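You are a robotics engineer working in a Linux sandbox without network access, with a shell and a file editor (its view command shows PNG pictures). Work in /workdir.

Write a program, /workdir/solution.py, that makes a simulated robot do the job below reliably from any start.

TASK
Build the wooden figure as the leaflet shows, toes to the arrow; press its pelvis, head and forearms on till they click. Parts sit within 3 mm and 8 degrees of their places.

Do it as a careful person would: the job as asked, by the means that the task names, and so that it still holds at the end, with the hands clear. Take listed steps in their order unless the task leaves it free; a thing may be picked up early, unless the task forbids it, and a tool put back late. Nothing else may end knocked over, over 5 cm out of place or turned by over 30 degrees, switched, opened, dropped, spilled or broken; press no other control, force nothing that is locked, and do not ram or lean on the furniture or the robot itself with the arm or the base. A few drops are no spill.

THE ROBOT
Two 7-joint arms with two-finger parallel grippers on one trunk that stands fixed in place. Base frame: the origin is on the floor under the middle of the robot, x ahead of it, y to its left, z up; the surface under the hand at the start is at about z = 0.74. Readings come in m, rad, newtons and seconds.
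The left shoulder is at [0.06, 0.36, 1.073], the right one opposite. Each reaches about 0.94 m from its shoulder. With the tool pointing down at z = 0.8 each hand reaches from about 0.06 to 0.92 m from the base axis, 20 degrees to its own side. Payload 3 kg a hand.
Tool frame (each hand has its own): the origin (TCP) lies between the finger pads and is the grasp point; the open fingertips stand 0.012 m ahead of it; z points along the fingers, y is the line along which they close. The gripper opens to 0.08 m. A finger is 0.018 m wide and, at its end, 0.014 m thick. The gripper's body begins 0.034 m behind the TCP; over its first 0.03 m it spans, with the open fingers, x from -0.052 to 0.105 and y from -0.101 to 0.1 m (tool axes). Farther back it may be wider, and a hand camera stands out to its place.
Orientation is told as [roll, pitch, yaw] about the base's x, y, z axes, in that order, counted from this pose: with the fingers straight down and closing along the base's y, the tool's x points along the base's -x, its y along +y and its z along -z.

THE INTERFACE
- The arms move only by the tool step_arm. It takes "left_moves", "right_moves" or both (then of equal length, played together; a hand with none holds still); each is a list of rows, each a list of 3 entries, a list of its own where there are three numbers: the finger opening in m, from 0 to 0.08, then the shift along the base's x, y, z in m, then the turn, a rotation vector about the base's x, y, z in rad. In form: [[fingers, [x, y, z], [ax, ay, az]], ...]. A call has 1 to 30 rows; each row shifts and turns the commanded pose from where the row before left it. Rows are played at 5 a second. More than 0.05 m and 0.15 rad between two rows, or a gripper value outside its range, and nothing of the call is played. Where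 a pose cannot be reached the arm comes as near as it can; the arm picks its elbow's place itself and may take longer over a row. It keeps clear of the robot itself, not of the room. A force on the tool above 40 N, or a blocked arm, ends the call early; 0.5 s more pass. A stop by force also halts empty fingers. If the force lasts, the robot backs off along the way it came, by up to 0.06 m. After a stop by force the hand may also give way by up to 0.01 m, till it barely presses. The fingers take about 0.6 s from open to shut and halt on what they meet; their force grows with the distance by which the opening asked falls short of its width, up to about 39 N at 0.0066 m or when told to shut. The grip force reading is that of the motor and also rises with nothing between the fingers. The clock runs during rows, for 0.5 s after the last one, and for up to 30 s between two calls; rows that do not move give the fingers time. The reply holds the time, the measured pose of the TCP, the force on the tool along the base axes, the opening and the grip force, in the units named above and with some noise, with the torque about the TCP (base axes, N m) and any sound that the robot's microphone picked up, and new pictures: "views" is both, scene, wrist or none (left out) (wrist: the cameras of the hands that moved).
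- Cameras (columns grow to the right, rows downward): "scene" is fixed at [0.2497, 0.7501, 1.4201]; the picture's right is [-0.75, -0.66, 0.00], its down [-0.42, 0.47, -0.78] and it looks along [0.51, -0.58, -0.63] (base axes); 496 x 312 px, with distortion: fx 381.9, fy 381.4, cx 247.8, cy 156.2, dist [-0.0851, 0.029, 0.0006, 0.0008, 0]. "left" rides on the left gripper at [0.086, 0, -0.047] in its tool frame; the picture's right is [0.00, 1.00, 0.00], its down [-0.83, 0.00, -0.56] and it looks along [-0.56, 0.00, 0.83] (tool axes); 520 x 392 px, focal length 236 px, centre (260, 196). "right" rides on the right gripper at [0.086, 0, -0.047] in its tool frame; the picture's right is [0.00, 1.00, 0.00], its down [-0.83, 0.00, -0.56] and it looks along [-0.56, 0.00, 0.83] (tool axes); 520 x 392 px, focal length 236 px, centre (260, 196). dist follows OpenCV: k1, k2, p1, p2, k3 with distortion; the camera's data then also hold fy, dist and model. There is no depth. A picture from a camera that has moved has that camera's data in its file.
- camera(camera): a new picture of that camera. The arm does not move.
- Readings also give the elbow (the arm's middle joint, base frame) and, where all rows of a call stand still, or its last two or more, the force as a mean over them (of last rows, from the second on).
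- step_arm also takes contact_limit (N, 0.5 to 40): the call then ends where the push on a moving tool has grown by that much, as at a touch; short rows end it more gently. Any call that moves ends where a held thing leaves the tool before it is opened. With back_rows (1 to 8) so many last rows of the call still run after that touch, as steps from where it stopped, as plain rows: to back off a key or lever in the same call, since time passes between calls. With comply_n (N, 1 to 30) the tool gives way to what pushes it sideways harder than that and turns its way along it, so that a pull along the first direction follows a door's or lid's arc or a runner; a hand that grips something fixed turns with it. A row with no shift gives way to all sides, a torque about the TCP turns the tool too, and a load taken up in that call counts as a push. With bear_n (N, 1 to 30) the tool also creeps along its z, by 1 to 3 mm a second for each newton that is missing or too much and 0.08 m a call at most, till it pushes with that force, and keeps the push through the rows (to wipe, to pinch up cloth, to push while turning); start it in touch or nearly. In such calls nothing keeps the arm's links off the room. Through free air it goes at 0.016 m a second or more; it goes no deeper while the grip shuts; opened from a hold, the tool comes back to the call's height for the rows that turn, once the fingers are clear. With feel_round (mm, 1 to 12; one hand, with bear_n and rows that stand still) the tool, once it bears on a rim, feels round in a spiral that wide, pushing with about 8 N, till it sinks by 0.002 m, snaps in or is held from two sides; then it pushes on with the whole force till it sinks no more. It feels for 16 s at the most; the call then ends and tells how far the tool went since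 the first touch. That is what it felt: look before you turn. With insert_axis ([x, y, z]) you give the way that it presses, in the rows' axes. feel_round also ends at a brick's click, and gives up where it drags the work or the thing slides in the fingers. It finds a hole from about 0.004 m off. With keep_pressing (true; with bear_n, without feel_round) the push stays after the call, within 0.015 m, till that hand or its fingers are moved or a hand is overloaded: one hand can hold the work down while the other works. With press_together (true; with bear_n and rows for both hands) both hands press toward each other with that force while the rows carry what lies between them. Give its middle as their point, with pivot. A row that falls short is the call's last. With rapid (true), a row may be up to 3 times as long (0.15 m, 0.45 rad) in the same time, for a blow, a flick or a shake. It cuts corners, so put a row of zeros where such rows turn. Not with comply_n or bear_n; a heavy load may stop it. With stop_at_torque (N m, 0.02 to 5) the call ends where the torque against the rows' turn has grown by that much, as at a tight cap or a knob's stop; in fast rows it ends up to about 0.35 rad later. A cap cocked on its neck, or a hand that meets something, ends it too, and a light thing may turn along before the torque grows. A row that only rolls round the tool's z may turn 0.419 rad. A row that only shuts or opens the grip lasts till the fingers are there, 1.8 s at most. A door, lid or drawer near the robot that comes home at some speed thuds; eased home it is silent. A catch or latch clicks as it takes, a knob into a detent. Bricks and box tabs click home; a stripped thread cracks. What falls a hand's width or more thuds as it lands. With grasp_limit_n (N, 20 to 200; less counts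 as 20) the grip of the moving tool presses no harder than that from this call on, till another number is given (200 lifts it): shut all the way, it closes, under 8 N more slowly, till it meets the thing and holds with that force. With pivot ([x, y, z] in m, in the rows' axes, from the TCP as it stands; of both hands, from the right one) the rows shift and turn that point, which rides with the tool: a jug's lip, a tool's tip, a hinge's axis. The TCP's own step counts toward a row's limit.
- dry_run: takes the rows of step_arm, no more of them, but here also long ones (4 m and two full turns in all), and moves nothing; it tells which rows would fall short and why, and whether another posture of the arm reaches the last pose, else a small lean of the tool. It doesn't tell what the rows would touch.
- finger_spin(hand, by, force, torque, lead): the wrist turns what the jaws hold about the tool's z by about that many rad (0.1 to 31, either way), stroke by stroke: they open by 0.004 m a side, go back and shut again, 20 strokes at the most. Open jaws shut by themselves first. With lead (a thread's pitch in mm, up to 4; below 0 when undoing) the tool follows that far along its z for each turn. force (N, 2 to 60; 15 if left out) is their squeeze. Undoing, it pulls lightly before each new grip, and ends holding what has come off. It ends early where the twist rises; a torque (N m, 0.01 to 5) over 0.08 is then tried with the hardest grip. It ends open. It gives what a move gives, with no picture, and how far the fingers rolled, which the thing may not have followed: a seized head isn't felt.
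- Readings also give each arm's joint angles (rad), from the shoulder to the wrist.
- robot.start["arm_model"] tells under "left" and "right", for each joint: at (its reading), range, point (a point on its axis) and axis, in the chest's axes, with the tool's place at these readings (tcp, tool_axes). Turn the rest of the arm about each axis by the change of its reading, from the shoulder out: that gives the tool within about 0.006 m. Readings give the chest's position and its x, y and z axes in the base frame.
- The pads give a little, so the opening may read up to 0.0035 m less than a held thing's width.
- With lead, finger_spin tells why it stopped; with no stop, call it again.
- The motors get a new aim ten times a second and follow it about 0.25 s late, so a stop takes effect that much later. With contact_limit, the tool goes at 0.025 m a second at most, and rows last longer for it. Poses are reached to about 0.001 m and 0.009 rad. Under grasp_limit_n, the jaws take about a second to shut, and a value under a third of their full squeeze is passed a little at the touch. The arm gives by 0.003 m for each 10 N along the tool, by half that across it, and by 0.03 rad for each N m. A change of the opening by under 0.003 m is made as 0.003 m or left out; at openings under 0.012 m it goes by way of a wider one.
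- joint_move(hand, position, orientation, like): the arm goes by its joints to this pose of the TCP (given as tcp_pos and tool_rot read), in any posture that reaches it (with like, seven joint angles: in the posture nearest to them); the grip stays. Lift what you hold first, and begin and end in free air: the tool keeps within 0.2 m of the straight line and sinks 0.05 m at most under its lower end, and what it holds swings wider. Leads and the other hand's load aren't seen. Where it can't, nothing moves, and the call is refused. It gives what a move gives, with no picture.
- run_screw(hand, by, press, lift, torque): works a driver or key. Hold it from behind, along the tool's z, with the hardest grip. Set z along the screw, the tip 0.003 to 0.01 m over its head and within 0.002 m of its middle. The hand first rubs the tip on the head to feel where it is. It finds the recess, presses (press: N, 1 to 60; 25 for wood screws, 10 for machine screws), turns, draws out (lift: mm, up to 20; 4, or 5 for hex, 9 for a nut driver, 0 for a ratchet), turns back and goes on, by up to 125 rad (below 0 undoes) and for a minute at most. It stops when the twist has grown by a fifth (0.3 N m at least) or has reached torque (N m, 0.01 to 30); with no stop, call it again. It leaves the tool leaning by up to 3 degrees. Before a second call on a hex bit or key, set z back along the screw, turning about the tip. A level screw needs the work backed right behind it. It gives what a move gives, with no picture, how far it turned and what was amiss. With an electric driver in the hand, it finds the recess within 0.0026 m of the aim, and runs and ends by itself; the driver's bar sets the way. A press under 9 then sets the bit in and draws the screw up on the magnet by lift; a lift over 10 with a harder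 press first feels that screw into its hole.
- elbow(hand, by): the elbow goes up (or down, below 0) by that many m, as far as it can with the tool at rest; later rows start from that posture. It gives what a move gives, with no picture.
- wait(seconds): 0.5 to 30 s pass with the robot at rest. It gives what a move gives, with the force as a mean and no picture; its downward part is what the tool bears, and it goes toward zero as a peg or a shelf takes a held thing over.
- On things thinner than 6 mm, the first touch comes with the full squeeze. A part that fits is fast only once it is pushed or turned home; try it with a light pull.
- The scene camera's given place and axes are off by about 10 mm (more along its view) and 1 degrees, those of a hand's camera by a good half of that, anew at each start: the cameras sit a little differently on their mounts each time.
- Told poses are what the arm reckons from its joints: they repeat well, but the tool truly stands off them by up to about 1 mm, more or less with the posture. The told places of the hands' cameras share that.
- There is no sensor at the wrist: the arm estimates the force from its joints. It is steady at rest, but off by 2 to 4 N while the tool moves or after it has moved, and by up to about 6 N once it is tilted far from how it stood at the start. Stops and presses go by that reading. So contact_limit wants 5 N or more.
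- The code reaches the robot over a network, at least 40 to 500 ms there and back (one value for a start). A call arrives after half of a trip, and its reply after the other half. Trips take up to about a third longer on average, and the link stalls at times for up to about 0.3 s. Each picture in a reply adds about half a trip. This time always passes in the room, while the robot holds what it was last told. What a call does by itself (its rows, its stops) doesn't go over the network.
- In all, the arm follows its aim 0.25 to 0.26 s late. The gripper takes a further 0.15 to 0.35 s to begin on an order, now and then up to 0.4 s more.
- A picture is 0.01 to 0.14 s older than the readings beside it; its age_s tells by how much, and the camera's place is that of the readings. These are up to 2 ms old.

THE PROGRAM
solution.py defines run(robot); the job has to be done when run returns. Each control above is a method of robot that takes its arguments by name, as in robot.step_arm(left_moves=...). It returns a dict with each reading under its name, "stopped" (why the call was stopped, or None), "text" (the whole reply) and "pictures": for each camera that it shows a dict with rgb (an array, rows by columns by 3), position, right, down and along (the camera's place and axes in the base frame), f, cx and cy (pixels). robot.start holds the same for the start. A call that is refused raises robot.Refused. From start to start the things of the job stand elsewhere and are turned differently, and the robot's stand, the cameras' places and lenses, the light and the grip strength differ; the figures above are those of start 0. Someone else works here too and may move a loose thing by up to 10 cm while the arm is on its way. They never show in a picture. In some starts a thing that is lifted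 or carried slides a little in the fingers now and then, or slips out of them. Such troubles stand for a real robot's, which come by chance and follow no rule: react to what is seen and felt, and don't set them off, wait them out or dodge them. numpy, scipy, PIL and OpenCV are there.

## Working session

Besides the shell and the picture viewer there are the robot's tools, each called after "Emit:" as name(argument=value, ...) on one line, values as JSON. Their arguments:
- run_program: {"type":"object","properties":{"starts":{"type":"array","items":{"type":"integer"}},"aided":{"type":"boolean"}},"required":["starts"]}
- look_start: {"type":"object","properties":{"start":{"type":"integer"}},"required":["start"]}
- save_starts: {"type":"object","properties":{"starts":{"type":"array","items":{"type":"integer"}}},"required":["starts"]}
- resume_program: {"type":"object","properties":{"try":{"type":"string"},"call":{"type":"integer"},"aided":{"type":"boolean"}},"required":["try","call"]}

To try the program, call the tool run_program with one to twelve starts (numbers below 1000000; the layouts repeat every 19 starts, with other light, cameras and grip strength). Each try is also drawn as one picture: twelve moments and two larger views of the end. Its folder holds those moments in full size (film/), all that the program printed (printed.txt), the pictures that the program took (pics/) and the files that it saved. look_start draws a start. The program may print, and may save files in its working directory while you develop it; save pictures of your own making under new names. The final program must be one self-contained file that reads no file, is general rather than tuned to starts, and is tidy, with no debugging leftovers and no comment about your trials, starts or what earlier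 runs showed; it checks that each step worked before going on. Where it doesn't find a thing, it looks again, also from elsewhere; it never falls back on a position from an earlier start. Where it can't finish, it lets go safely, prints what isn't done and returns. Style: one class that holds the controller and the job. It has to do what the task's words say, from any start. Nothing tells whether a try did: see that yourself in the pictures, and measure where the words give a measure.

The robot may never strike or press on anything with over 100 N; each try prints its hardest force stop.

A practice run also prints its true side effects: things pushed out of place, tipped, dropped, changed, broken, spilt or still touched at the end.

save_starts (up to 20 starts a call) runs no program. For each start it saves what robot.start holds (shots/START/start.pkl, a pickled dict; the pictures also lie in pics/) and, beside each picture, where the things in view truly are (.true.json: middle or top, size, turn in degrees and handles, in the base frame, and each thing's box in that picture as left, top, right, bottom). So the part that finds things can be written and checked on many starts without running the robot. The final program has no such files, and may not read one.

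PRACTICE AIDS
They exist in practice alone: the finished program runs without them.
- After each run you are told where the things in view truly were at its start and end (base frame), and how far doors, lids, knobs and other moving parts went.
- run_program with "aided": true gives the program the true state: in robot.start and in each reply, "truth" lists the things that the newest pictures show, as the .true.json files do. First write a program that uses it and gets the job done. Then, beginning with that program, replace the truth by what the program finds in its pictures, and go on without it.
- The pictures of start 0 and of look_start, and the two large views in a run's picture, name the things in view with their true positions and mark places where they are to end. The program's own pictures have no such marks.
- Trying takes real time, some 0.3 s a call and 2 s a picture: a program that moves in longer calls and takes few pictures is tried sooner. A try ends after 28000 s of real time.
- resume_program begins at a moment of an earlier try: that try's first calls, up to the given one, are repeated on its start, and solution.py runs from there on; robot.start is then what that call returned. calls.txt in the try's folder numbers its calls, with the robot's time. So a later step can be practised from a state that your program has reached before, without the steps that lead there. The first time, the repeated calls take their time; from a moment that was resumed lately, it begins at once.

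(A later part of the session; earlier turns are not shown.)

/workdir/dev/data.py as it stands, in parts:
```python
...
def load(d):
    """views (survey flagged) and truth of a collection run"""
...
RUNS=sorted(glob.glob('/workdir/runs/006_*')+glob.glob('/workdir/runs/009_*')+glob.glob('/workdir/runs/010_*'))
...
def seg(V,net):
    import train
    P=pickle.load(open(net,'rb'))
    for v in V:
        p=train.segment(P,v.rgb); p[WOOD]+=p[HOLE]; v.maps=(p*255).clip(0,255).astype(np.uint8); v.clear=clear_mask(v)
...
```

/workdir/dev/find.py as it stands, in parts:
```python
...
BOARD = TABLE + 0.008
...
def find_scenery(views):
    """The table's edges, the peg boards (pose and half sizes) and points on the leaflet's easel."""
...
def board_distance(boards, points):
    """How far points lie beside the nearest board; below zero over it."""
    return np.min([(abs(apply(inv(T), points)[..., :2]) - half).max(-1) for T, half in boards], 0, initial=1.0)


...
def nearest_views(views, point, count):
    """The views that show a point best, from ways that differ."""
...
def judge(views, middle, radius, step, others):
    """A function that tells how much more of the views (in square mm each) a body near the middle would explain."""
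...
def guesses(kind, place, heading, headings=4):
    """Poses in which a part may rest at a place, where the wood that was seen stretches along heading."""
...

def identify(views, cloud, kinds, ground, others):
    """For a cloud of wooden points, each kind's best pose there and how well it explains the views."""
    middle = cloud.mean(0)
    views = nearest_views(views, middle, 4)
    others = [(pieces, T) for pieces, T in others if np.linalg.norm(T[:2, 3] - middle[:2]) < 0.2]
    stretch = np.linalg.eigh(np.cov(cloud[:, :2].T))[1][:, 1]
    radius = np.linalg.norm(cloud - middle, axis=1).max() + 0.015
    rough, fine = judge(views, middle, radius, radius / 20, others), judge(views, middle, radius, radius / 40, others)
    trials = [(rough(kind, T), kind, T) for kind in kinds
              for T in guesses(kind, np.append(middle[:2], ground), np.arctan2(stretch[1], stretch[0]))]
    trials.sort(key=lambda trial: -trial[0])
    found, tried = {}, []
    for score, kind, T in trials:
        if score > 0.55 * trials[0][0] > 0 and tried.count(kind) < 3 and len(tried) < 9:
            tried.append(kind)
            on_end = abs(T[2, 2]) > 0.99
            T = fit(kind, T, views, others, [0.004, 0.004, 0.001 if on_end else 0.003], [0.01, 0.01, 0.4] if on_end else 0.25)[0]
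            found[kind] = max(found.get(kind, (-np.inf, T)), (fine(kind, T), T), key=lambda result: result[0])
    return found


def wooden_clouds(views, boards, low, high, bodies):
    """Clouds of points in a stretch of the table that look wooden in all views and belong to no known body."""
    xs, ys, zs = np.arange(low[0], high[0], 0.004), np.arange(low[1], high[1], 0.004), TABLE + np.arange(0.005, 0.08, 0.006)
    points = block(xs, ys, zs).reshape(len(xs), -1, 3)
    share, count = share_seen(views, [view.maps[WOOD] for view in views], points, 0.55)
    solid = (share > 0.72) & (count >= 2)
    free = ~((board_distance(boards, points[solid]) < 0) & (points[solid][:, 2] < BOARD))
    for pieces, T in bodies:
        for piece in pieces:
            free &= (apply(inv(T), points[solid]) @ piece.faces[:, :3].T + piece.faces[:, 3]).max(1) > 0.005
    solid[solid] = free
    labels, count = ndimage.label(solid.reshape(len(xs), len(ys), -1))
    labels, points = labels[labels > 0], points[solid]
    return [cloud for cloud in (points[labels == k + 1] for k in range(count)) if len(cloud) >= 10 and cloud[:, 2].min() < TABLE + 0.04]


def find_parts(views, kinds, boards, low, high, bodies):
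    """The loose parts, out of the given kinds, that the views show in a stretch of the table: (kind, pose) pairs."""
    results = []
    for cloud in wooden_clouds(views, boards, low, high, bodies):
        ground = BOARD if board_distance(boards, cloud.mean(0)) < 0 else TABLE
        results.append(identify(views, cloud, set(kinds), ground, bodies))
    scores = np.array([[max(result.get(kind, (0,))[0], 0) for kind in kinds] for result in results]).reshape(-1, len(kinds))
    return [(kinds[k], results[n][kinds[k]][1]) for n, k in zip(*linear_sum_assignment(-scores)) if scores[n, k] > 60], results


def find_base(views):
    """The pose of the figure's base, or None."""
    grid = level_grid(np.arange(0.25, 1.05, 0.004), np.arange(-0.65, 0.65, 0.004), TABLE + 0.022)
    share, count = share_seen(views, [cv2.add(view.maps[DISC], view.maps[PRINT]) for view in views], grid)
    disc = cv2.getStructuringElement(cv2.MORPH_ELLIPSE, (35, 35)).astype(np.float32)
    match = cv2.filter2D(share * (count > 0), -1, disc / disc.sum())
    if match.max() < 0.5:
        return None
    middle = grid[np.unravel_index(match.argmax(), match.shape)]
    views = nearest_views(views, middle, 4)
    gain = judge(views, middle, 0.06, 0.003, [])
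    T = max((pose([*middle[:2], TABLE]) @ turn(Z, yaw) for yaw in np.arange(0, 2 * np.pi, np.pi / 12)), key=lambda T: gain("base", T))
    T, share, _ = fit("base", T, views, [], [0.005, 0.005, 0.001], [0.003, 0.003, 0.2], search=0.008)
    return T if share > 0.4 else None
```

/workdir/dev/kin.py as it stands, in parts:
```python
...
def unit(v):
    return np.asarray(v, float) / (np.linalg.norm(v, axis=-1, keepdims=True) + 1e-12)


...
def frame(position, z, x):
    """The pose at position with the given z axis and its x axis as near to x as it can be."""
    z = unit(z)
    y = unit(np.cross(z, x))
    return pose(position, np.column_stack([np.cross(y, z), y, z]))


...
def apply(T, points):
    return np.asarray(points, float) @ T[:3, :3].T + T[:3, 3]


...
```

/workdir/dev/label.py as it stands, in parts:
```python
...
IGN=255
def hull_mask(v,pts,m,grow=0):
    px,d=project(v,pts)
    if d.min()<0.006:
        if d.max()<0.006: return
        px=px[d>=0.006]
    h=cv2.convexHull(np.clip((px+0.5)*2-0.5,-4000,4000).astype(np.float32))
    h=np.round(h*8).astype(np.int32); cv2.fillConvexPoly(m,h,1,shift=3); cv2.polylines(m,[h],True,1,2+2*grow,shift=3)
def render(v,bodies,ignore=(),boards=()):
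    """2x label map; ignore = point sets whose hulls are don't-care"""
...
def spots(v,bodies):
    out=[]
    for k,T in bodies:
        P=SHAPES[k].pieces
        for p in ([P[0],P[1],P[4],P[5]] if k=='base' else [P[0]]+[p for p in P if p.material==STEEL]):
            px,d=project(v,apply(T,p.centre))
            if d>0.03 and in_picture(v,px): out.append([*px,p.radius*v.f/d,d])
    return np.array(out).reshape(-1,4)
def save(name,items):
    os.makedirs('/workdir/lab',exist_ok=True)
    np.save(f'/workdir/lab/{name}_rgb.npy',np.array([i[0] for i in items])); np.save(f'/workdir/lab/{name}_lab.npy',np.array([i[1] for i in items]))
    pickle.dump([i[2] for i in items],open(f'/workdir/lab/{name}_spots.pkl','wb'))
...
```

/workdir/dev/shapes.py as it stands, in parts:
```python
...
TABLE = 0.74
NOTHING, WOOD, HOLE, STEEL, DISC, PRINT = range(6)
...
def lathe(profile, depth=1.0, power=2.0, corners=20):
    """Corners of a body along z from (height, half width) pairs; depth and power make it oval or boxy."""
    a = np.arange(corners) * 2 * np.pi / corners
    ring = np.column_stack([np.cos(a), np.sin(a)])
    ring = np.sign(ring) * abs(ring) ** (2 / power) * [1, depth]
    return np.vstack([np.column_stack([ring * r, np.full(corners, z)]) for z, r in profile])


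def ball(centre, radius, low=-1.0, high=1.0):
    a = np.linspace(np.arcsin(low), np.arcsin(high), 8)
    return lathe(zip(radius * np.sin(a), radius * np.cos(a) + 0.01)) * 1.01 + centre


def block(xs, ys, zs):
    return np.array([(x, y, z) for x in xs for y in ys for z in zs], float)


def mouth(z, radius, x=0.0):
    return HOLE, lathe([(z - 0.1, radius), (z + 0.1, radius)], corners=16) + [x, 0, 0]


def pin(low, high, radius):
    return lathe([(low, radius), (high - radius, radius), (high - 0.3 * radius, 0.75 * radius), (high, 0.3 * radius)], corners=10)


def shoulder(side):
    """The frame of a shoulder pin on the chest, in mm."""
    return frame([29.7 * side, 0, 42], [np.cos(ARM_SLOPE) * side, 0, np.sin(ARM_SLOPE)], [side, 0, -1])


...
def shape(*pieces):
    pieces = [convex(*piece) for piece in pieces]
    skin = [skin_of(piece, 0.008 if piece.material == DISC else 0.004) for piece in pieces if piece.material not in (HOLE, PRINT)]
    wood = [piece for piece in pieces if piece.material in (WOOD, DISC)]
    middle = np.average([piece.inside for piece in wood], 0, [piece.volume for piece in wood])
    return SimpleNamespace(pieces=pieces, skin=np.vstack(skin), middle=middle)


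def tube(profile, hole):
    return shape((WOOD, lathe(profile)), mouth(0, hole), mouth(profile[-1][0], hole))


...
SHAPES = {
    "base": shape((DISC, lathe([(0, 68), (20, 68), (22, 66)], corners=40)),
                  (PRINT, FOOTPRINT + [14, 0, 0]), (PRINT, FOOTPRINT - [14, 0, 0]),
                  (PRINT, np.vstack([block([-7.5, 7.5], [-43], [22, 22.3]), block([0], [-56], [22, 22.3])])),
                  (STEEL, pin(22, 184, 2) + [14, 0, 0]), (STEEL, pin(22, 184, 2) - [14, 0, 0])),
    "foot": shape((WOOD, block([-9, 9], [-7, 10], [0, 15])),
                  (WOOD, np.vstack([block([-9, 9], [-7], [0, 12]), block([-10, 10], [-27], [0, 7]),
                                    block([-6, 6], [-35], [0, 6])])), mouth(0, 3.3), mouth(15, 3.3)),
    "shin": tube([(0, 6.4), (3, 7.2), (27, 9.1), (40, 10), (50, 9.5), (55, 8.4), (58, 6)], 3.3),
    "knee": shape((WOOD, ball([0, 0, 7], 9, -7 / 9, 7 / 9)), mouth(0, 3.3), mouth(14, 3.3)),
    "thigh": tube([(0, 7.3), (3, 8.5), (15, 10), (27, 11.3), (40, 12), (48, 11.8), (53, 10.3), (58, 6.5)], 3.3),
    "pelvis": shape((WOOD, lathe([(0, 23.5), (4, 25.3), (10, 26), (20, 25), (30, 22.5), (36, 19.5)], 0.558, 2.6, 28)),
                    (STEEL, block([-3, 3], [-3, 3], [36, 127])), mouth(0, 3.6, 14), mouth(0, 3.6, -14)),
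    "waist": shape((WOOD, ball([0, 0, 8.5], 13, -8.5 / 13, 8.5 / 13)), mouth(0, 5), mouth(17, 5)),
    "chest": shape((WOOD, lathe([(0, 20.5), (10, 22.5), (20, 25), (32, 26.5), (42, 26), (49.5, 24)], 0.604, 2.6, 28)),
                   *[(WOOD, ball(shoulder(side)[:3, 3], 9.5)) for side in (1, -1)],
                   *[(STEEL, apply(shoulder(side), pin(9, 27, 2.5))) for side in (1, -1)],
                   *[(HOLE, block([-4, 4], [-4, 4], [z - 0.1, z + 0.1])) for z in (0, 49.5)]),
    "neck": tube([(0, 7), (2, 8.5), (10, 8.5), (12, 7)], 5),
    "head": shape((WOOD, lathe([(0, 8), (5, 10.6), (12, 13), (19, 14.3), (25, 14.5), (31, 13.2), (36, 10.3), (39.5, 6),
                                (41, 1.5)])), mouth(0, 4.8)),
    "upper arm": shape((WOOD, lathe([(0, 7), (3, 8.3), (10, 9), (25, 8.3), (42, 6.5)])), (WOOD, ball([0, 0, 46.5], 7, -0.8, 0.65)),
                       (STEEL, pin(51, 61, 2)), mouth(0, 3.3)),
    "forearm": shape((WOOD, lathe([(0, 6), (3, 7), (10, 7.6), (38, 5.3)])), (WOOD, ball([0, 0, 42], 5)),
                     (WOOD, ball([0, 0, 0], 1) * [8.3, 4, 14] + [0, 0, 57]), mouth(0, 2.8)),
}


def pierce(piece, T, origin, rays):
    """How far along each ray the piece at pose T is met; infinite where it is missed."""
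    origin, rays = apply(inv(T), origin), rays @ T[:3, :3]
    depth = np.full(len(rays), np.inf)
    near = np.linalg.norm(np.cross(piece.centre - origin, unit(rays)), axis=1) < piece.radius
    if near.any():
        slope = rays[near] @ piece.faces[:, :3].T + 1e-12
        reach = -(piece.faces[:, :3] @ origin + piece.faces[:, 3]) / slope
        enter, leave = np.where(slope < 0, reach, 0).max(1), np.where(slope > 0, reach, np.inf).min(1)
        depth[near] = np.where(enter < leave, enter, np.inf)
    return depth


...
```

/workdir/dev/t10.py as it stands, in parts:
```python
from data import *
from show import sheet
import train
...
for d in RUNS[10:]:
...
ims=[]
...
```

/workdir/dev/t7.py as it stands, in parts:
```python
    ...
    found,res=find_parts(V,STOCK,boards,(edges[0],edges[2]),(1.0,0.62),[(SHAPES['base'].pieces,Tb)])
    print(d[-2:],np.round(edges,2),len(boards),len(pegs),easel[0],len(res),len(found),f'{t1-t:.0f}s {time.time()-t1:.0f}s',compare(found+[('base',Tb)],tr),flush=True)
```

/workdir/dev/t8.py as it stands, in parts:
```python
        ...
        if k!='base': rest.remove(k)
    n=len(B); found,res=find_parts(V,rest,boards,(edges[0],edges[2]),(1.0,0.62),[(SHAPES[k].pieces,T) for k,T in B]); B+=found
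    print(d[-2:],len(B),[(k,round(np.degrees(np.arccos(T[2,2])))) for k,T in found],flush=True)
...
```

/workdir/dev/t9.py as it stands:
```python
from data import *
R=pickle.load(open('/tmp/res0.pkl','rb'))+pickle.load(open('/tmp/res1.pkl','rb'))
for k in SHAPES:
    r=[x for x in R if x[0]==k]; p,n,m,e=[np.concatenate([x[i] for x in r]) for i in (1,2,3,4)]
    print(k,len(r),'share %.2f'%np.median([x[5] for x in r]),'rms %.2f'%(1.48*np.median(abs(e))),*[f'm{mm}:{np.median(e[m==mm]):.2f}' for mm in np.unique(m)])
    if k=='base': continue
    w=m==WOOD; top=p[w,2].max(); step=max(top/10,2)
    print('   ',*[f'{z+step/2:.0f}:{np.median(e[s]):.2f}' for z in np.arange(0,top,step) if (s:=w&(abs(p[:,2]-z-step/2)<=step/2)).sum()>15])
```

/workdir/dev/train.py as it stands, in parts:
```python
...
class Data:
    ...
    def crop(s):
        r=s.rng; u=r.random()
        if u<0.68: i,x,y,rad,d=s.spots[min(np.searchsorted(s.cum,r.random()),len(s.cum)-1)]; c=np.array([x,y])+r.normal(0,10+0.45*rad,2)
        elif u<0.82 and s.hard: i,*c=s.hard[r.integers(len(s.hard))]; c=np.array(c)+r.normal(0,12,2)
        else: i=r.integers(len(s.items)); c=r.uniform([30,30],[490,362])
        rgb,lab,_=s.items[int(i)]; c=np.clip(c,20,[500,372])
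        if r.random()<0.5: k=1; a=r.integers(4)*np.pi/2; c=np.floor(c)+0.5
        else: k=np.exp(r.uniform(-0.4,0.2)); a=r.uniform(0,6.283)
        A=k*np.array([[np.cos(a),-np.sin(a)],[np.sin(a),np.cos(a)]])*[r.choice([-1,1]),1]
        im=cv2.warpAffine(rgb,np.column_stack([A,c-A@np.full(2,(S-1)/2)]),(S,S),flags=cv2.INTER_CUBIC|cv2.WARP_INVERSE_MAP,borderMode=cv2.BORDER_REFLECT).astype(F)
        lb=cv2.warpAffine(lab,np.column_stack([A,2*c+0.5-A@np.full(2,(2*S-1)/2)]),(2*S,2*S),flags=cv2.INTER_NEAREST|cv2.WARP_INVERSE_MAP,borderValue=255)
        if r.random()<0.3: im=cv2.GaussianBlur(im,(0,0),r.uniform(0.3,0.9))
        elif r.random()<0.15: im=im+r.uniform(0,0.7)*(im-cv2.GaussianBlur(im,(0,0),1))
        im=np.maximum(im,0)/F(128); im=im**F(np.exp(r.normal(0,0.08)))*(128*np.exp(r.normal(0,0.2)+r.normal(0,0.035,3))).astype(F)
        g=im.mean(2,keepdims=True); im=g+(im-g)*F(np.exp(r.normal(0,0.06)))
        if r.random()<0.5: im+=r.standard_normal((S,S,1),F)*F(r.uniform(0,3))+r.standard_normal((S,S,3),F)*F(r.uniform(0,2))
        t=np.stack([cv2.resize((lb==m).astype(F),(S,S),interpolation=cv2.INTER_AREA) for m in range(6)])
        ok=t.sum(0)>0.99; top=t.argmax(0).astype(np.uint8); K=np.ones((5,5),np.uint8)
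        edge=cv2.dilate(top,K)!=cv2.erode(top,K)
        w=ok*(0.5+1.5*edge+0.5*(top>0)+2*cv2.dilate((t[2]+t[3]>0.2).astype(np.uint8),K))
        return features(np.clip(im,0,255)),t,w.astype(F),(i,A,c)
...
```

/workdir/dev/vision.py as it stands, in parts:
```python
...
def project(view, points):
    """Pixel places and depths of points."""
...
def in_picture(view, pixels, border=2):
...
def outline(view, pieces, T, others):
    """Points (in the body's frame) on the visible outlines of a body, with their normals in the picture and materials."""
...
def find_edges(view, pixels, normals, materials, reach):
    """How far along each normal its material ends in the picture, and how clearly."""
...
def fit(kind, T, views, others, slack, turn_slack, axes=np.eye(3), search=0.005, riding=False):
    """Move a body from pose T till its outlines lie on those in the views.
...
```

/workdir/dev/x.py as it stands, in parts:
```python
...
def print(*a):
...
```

```bash
cd /workdir; export OPENBLAS_NUM_THREADS=1; python - <<'E'
s=open('/workdir/dev/shapes.py').read()
a=s.index('    "foot": shape('); b=s.index('def pierce')
s=s[:a]+'''    "foot": shape((WOOD, block([-9, 9], [-7, 10], [0, 15])),
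                  (WOOD, np.vstack([block([-9, 9], [-7], [0, 15]), block([-10, 10], [-27], [0, 8.5]),
                                    block([-5.5, 5.5], [-35], [0, 6.2])])), mouth(0, 3.3), mouth(15, 3.3)),
    "shin": tube([(0, 6), (3, 7.1), (27, 8.9), (40, 10), (50, 9.7), (55, 8.8), (58, 7.5)], 3.3),
    "knee": shape((WOOD, ball([0, 0, 7], 9, -7 / 9, 7 / 9)), mouth(0, 3.3), mouth(14, 3.3)),
    "thigh": tube([(0, 7), (3, 8.4), (15, 9.8), (27, 11.1), (40, 12), (48, 12), (54, 10.7), (58, 7.7)], 3.3),
    "pelvis": shape((WOOD, lathe([(0, 23), (4, 25.3), (10, 26), (19, 25.3), (27, 22.8), (32, 19.6)], 0.558, 2.6, 28)),
                    (STEEL, block([-2.5, 2.5], [-2.5, 2.5], [32, 127])), mouth(0, 3.3, 14), mouth(0, 3.3, -14)),
    "waist": shape((WOOD, ball([0, 0, 8.5], 13, -8.5 / 13, 8.5 / 13)), mouth(0, 4.9), mouth(17, 4.9)),
    "chest": shape((WOOD, lathe([(0, 18.8), (10, 22.3), (20, 24.5), (32, 26.2), (42, 26), (50, 23)], 0.61, 2.5, 28)),
                   *[(WOOD, ball(shoulder(side)[:3, 3], 9.5)) for side in (1, -1)],
                   *[(STEEL, apply(shoulder(side), pin(9, 27.5, 2.3))) for side in (1, -1)],
                   *[(HOLE, block([-3.8, 3.8], [-3.8, 3.8], [z - 0.1, z + 0.1])) for z in (0, 50)]),
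    "neck": tube([(0, 7.3), (1.5, 8.5), (10.5, 8.5), (12, 7.3)], 4.9),
    "head": shape((WOOD, lathe([(0, 8.3), (5, 10.9), (12, 13.2), (19, 14.4), (25, 14.5), (31, 13.4), (36, 10.9), (39.5, 6.2),
                                (41, 1.5)])), mouth(0, 4.9)),
    "upper arm": shape((WOOD, lathe([(0, 7.2), (3, 8.3), (10, 9), (25, 8.3), (42, 6.8)])), (WOOD, ball([0, 0, 45.8], 7, -0.8, 0.72)),
                       (STEEL, pin(50.8, 61, 2)), mouth(0, 3.3)),
    "forearm": shape((WOOD, lathe([(0, 5.6), (3, 7.1), (10, 7.6), (38, 5.2)])), (WOOD, ball([0, 0, 41.2], 5)),
                     (WOOD, ball([0, 0, 0], 1) * [8.4, 4.2, 14.6] + [0, 0, 56.3]), mouth(0, 3)),
}


'''+s[b:]
s=s.replace("frame([29.7 * side, 0, 42]","frame([29 * side, 0, 41]")
open('/workdir/dev/shapes.py','w').write(s)
E
(python dev/t8.py dev/net0.pkl 0 > /tmp/l0.txt 2>&1 &  python dev/t8.py dev/net0.pkl 1 >/tmp/l1.txt 2>&1; wait); cat /tmp/l0.txt /tmp/l1.txt | grep -v ' 18 ';  python dev/t9.py | grep -A1 -E 'pelvis|foot|chest'; rm v/a.png; python dev/t10.py dev/net0.pkl "{'pelvis':12}"; python - <<'E'
import sys; sys.path.insert(0,'/workdir/dev')
from data import *
V,tr=load(RUNS[8]); print([t for t in tr if 'head' in t['name']]); V=[v for v in V if v.survey]; seg(V,'dev/net0.pkl')
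c=np.array([t for t in tr if 'head' in t['name']][0]['centre']); ims=[]
for v in nearest_views(V,c,6):
    x,y=np.clip(project(v,c)[0].astype(int)-50,0,[420,292]); ims.append(cv2.resize(np.vstack([v.rgb[y:y+100,x:x+100,::-1],cv2.cvtColor(v.maps[1,y:y+100,x:x+100],8)]),(150,300)))
a=cv2.imread('v/a.png'); b=np.hstack(ims); cv2.imwrite('v/a.png',np.vstack([a,np.pad(b,((0,0),(0,a.shape[1]-b.shape[1]),(0,0)))]))
E
```

```text
34 17 [('pelvis', 90)]
foot 81 share 1.00 rms 0.31 m1:-0.05 m2:0.01
    1:-0.14 3:-0.05 5:-0.02 7:0.03 9:-0.04 11:0.13 13:0.07 15:0.09
--
pelvis 32 share 0.86 rms 0.67 m1:0.37 m2:-0.06 m3:-0.25
    2:0.20 5:1.02 8:0.95 11:0.91 14:0.89 18:0.52 21:0.51 24:0.82 27:0.44 30:0.17
--
chest 27 share 0.99 rms 0.36 m1:0.16 m2:-0.11 m3:-0.07
    3:-0.01 8:0.22 13:-0.12 18:0.16 23:0.18 28:0.16 33:0.17 38:0.21 43:0.15 48:0.14
[{'name': 'figure head', 'centre': [0.875, -0.484, 0.754], 'size': [0.029, 0.029, 0.041], 'yaw': -74.0, 'tilt': 84, 'foot_top_z': [0.733, 0.775]}]
```

View /workdir/v/a.png

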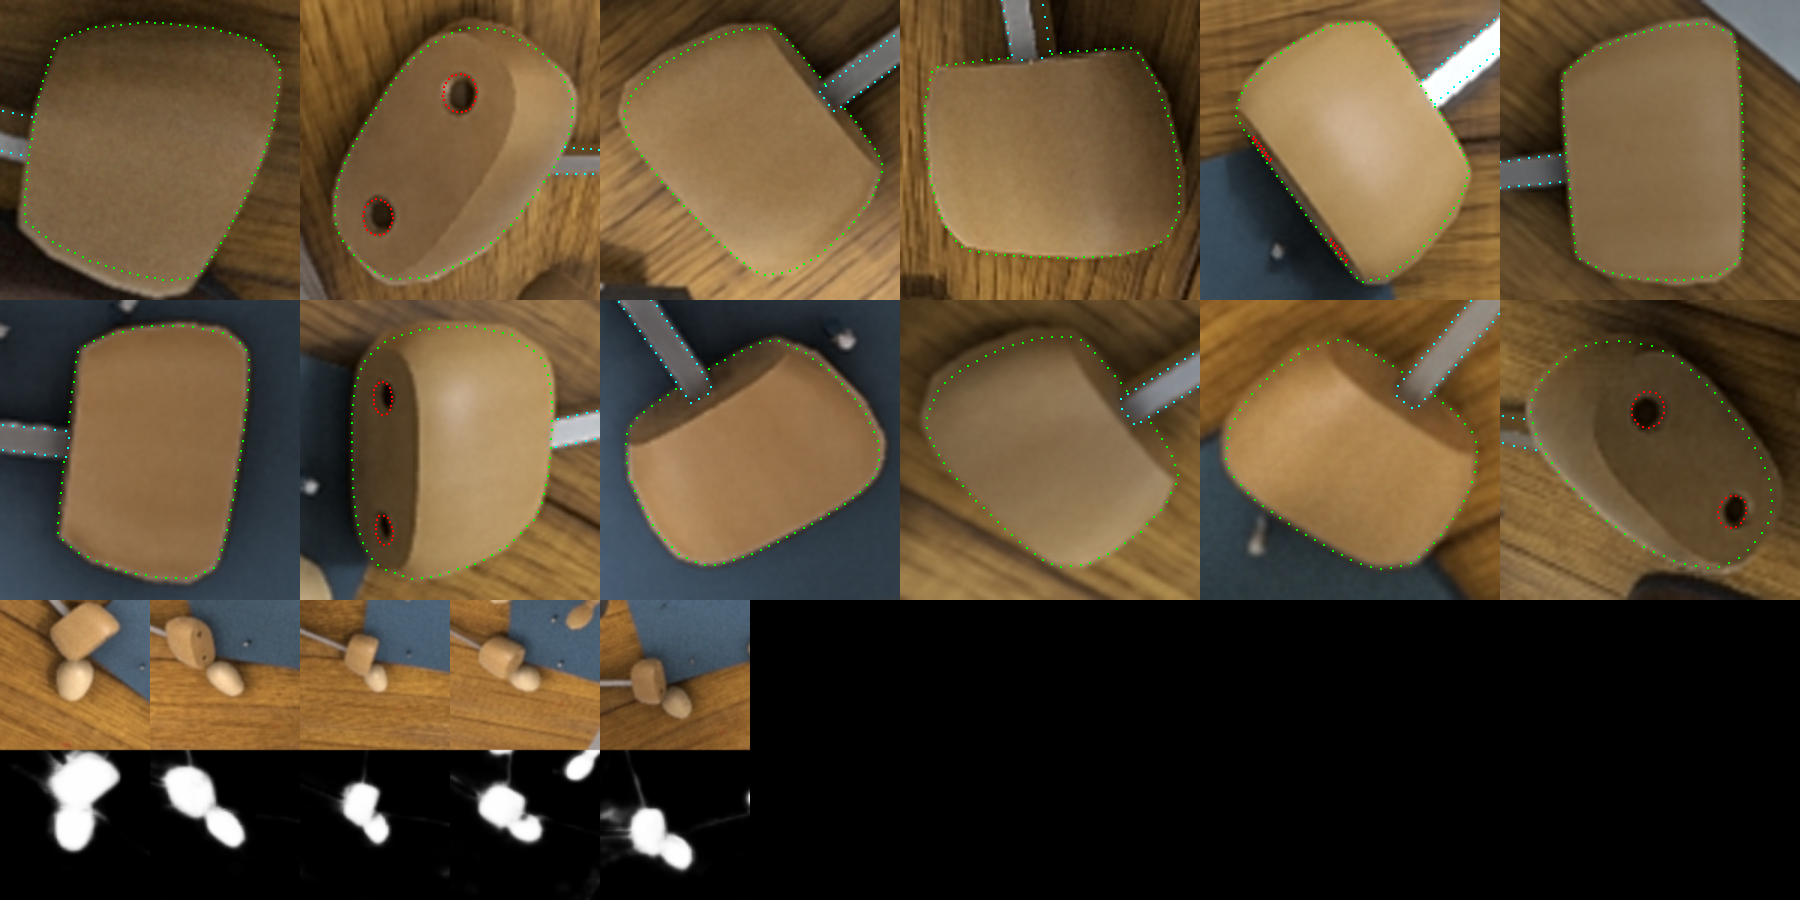

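```bash
cd /workdir; export OPENBLAS_NUM_THREADS=1; python - <<'E'
s=open('/workdir/dev/find.py').read()
a=s.index('def identify'); b=s.index('def wooden_clouds')
s=s[:a]+'''def identify(views, cloud, kinds, boards, others):
    """For a cloud of wooden points, each kind's best pose there and how well it explains the views."""
    middle = cloud.mean(0)
    views = nearest_views(views, middle, 4)
    others = [(pieces, T) for pieces, T in others if np.linalg.norm(T[:2, 3] - middle[:2]) < 0.2]
    radius = np.linalg.norm(cloud - middle, axis=1).max() + 0.015
    rough, fine = judge(views, middle, radius, radius / 20, others), judge(views, middle, radius, radius / 40, others)
    tree = cKDTree(cloud[:, :2])
    thickest = cloud[max(tree.query_ball_point(cloud[:, :2], 0.018), key=len)]
    trials = []
    for points in [cloud] + [thickest] * (np.linalg.norm((thickest.mean(0) - middle)[:2]) > 0.005):
        stretch = np.linalg.eigh(np.cov(points[:, :2].T))[1][:, 1]
        place = np.append(points.mean(0)[:2], BOARD if board_distance(boards, points.mean(0)) < 0 else TABLE)
        trials += [(rough(kind, T), kind, T) for kind in kinds for T in guesses(kind, place, np.arctan2(stretch[1], stretch[0]))]
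    trials.sort(key=lambda trial: -trial[0])
    found, tried = {}, []
    for score, kind, T in trials:
        if score > 0.55 * trials[0][0] > 0 and tried.count(kind) < 4 and len(tried) < 10:
            tried.append(kind)
            T = fit(kind, T, views, others, *leeway(T), search=0.006)[0]
            score = fine(kind, T) * (1.03 if T[2, 2] > 0.99 else 1.0)
            found[kind] = max(found.get(kind, (-np.inf, T)), (score, T), key=lambda result: result[0])
    return found


def leeway(T):
    """How far a resting part's guessed pose may be off: little in height and tilt where it stands on end."""
    return ([0.004, 0.004, 0.001], [0.003, 0.003, 0.4]) if abs(T[2, 2]) > 0.995 else ([0.004, 0.004, 0.003], 0.25)


'''+s[b:]
a=s.index('def find_parts'); b=s.index('def find_base')
s=s[:a]+'''def find_parts(views, kinds, boards, low, high, bodies):
    """The loose parts, out of the given kinds, that the views show in a stretch of the table: (kind, pose) pairs."""
    kinds, found = list(kinds), []
    while kinds:
        known = bodies + [(SHAPES[kind].pieces, T) for kind, T in found]
        results = [identify(views, cloud, set(kinds), boards, known) for cloud in wooden_clouds(views, boards, low, high, known)]
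        scores = np.array([[max(result.get(kind, (0,))[0], 0) for kind in kinds] for result in results]).reshape(-1, len(kinds))
        new = [(kinds[k], results[n][kinds[k]][1]) for n, k in zip(*linear_sum_assignment(-scores))
               if scores[n, k] > 0.35e6 * SHAPES[kinds[k]].volume ** (2 / 3)]
        if not new:
            break
        for kind, _ in new:
            kinds.remove(kind)
        found += new
    return found


'''+s[b:]
open('/workdir/dev/find.py','w').write(s)
s=open('/workdir/dev/shapes.py').read()
s=s.replace("skin=np.vstack(skin), middle=middle)","skin=np.vstack(skin), middle=middle, volume=sum(piece.volume for piece in wood))")
open('/workdir/dev/shapes.py','w').write(s)
for f in ('t7','t8'):
    s=open(f'/workdir/dev/{f}.py').read().replace('found,res=','found=').replace('len(res),',''); open(f'/workdir/dev/{f}.py','w').write(s)
E
cat > dev/label2.py <<'E'
from label import *
def relabel(v,B,boards,pegs,held=None):
    """per-view refined labels; badly fitting bodies become don't-care"""
    keep=[];ign=[]
    for i,(k,T) in enumerate(B):
        px,dp=project(v,apply(T,SHAPES[k].skin[::5]))
        if not (in_picture(v,px,-5)&(dp>0)).any(): continue
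        O=[(SHAPES[a].pieces,b) for j,(a,b) in enumerate(B) if j!=i]
        Tv,sh,n=fit(k,T,[v],O,[0.0005,0.0005,0.0001],[0.001,0.001,0.002],axes=v.T[:3,:3],search=0.002)
        if n>12 and sh<0.72: ign.append((k,T))
        keep.append((k,Tv))
    lab=render(v,keep,[],boards); g=np.zeros_like(lab)
    for k,T in ign:
        for p in SHAPES[k].pieces:
            if k!='base' or p.material==STEEL: hull_mask(v,apply(T,p.centre+(p.corners-p.centre)+0.002*unit(p.corners-p.centre)),g,3)
    lab[g>0]=IGN
    return lab,len(ign),len(keep)
if __name__=='__main__':
    for d in RUNS[int(sys.argv[2])::2]:
        V,tr=load(d); seg(V,sys.argv[1]); B=pickle.load(open(d+'/bodies.pkl','rb'))
        boards=[apply(T,block([0.008-h[0],h[0]-0.008],[0.008-h[1],h[1]-0.008],[0,0.009])) for T,h in find_scenery([v for v in V if v.survey])[1]]
        R=[relabel(v,B,boards,[]) for v in V]; print(d[-2:],len(B),sum(r[1] for r in R),sum(r[2] for r in R),flush=True)
        save(os.path.basename(d),[(v.rgb,r[0],spots(v,B)) for v,r in zip(V,R)])
E
(python dev/t8.py dev/net0.pkl 0 > /tmp/l0.txt 2>&1 &  python dev/t8.py dev/net0.pkl 1 >/tmp/l1.txt 2>&1; wait); cat /tmp/l0.txt /tmp/l1.txt | grep -v ' 18 '; (python dev/label2.py dev/net0.pkl 0 > /tmp/l0.txt 2>&1 &  python dev/label2.py dev/net0.pkl 1 >/tmp/l1.txt 2>&1; wait); cat /tmp/l0.txt /tmp/l1.txt | tr '\n' ';'
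sed -i 's/w=ok\*(0.5+1.5\*edge+0.5\*(top>0)+/w=ok*(0.6+1.5*edge+/' dev/train.py
nohup python dev/train.py dev/net1.pkl 40000 0.003 dev/net0.pkl > /tmp/tr1.txt 2>&1 &
```

```text
Traceback (most recent call last):
  File "/workdir/dev/t8.py", line 10, in <module>
    n=len(B); found=find_parts(V,rest,boards,(edges[0],edges[2]),(1.0,0.62),[(SHAPES[k].pieces,T) for k,T in B]); B+=found
                    ~~~~~~~~~~^^^^^^^^^^^^^^^^^^^^^^^^^^^^^^^^^^^^^^^^^^^^^^^^^^^^^^^^^^^^^^^^^^^^^^^^^^^^^^^^^^
  File "/workdir/dev/find.py", line 192, in find_parts
    results = [identify(views, cloud, set(kinds), boards, known) for cloud in wooden_clouds(views, boards, low, high, known)]
               ~~~~~~~~^^^^^^^^^^^^^^^^^^^^^^^^^^^^^^^^^^^^^^^^^
  File "/workdir/dev/find.py", line 151, in identify
    for points in [cloud] + [thickest] * (np.linalg.norm((thickest.mean(0) - middle)[:2]) > 0.005):
                            ~~~~~~~~~~~^~~~~~~~~~~~~~~~~~~~~~~~~~~~~~~~~~~~~~~~~~~~~~~~~~~~~~~~~~~
TypeError: can't multiply sequence by non-int of type 'numpy.bool'
Traceback (most recent call last):
  File "/workdir/dev/t8.py", line 10, in <module>
    n=len(B); found=find_parts(V,rest,boards,(edges[0],edges[2]),(1.0,0.62),[(SHAPES[k].pieces,T) for k,T in B]); B+=found
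                    ~~~~~~~~~~^^^^^^^^^^^^^^^^^^^^^^^^^^^^^^^^^^^^^^^^^^^^^^^^^^^^^^^^^^^^^^^^^^^^^^^^^^^^^^^^^^
  File "/workdir/dev/find.py", line 192, in find_parts
    results = [identify(views, cloud, set(kinds), boards, known) for cloud in wooden_clouds(views, boards, low, high, known)]
               ~~~~~~~~^^^^^^^^^^^^^^^^^^^^^^^^^^^^^^^^^^^^^^^^^
  File "/workdir/dev/find.py", line 151, in identify
    for points in [cloud] + [thickest] * (np.linalg.norm((thickest.mean(0) - middle)[:2]) > 0.005):
                            ~~~~~~~~~~~^~~~~~~~~~~~~~~~~~~~~~~~~~~~~~~~~~~~~~~~~~~~~~~~~~~~~~~~~~~
TypeError: can't multiply sequence by non-int of type 'numpy.bool'
19 18 24 200;21 18 27 166;24 18 47 199;29 18 22 207;34 17 30 194;38 18 63 442;40 18 59 418;42 18 53 446;44 18 90 460;46 18 65 443;48 18 76 452;20 18 30 210;23 18 37 197;27 18 35 199;32 18 28 187;35 18 26 207;39 18 94 454;41 18 45 438;43 18 75 486;45 18 97 513;47 18 96 444;
```

```bash
cd /workdir; export OPENBLAS_NUM_THREADS=1; pkill -f train.py; python - <<'E'
s=open('/workdir/dev/find.py').read()
s=s.replace("for points in [cloud] + [thickest] * (np.linalg.norm((thickest.mean(0) - middle)[:2]) > 0.005):","for points in [cloud, thickest] if np.linalg.norm((thickest.mean(0) - middle)[:2]) > 0.005 else [cloud]:")
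open('/workdir/dev/find.py','w').write(s)
s=open('/workdir/dev/label2.py').read()
s=s.replace("if n>12 and sh<0.72: ign.append((k,T))","""if k in('base','pelvis','chest','upper arm') and n>12:
            p,nn,m=outline(v,SHAPES[k].pieces,Tv,O); ok=(m==WOOD)|(m==DISC)|(m==PRINT); n=ok.sum()
            if n>12:
                px,dp=project(v,apply(Tv,p[ok])); off,cl=find_edges(v,px,nn[ok],m[ok],3.0); sh=((cl>0)&(abs(off)<1.2+0.0007*v.f/dp)).mean()
        if n>12 and sh<0.6: ign.append((k,T)); BAD.append((k,round(np.linalg.norm(v.T[:3,3]-T[:3,3]),1)))""").replace("def relabel","BAD=[]\ndef relabel")+"    import collections; print(collections.Counter(BAD).most_common(25))\n"
open('/workdir/dev/label2.py','w').write(s)
E
(python dev/t8.py dev/net0.pkl 0 > /tmp/l0.txt 2>&1 &  python dev/t8.py dev/net0.pkl 1 >/tmp/l1.txt 2>&1; wait); cat /tmp/l0.txt /tmp/l1.txt | grep -v ' 18 '; (python dev/label2.py dev/net0.pkl 0 > /tmp/l0.txt 2>&1 &  python dev/label2.py dev/net0.pkl 1 >/tmp/l1.txt 2>&1; wait); cat /tmp/l0.txt /tmp/l1.txt | sed 's/np.float64//g'| tr '\n' ';'
nohup python dev/train.py dev/net1.pkl 40000 0.003 dev/net0.pkl > /tmp/tr1.txt 2>&1 &
```

```text
19 18 10 200;21 18 17 166;24 18 20 199;29 18 10 207;34 18 16 203;38 18 28 442;40 18 33 418;42 18 25 446;44 18 55 460;46 18 25 443;48 18 41 452;[(('knee', (0.5)), 23), (('knee', (0.6)), 18), (('knee', (0.4)), 16), (('knee', (0.7)), 12), (('shin', (0.6)), 10), (('neck', (0.5)), 10), (('shin', (0.8)), 8), (('shin', (0.7)), 8), (('knee', (0.8)), 7), (('foot', (0.7)), 7), (('thigh', (0.8)), 5), (('foot', (0.5)), 5), (('shin', (0.9)), 5), (('shin', (0.4)), 5), (('waist', (0.5)), 5), (('foot', (0.8)), 4), (('neck', (0.9)), 4), (('thigh', (0.7)), 4), (('foot', (0.6)), 4), (('knee', (0.9)), 4), (('thigh', (0.5)), 4), (('foot', (0.9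)), 4), (('forearm', (0.5)), 4), (('forearm', (0.4)), 4), (('waist', (0.4)), 4)];20 18 17 210;23 18 13 197;27 18 12 199;32 18 11 187;35 18 15 207;39 18 51 454;41 18 29 438;43 18 36 486;45 18 46 513;47 18 40 444;[(('knee', (0.5)), 15), (('knee', (0.7)), 11), (('knee', (0.6)), 11), (('shin', (0.6)), 9), (('foot', (0.6)), 9), (('shin', (0.5)), 8), (('pelvis', (0.5)), 8), (('knee', (0.4)), 7), (('thigh', (0.7)), 6), (('foot', (0.7)), 6), (('neck', (0.4)), 6), (('forearm', (0.6)), 6), (('shin', (0.4)), 6), (('thigh', (0.8)), 5), (('thigh', (0.4)), 5), (('neck', (0.6)), 5), (('foot', (0.5)), 5), (('pelvis', (0.3)), 5), (('upper arm', (0.4)), 5), (('head', (0.5)), 4), (('neck', (0.9)), 4), (('neck', (0.7)), 4), (('knee', (0.8)), 4), (('head', (0.6)), 4), (('thigh', (0.5)), 4)];
```

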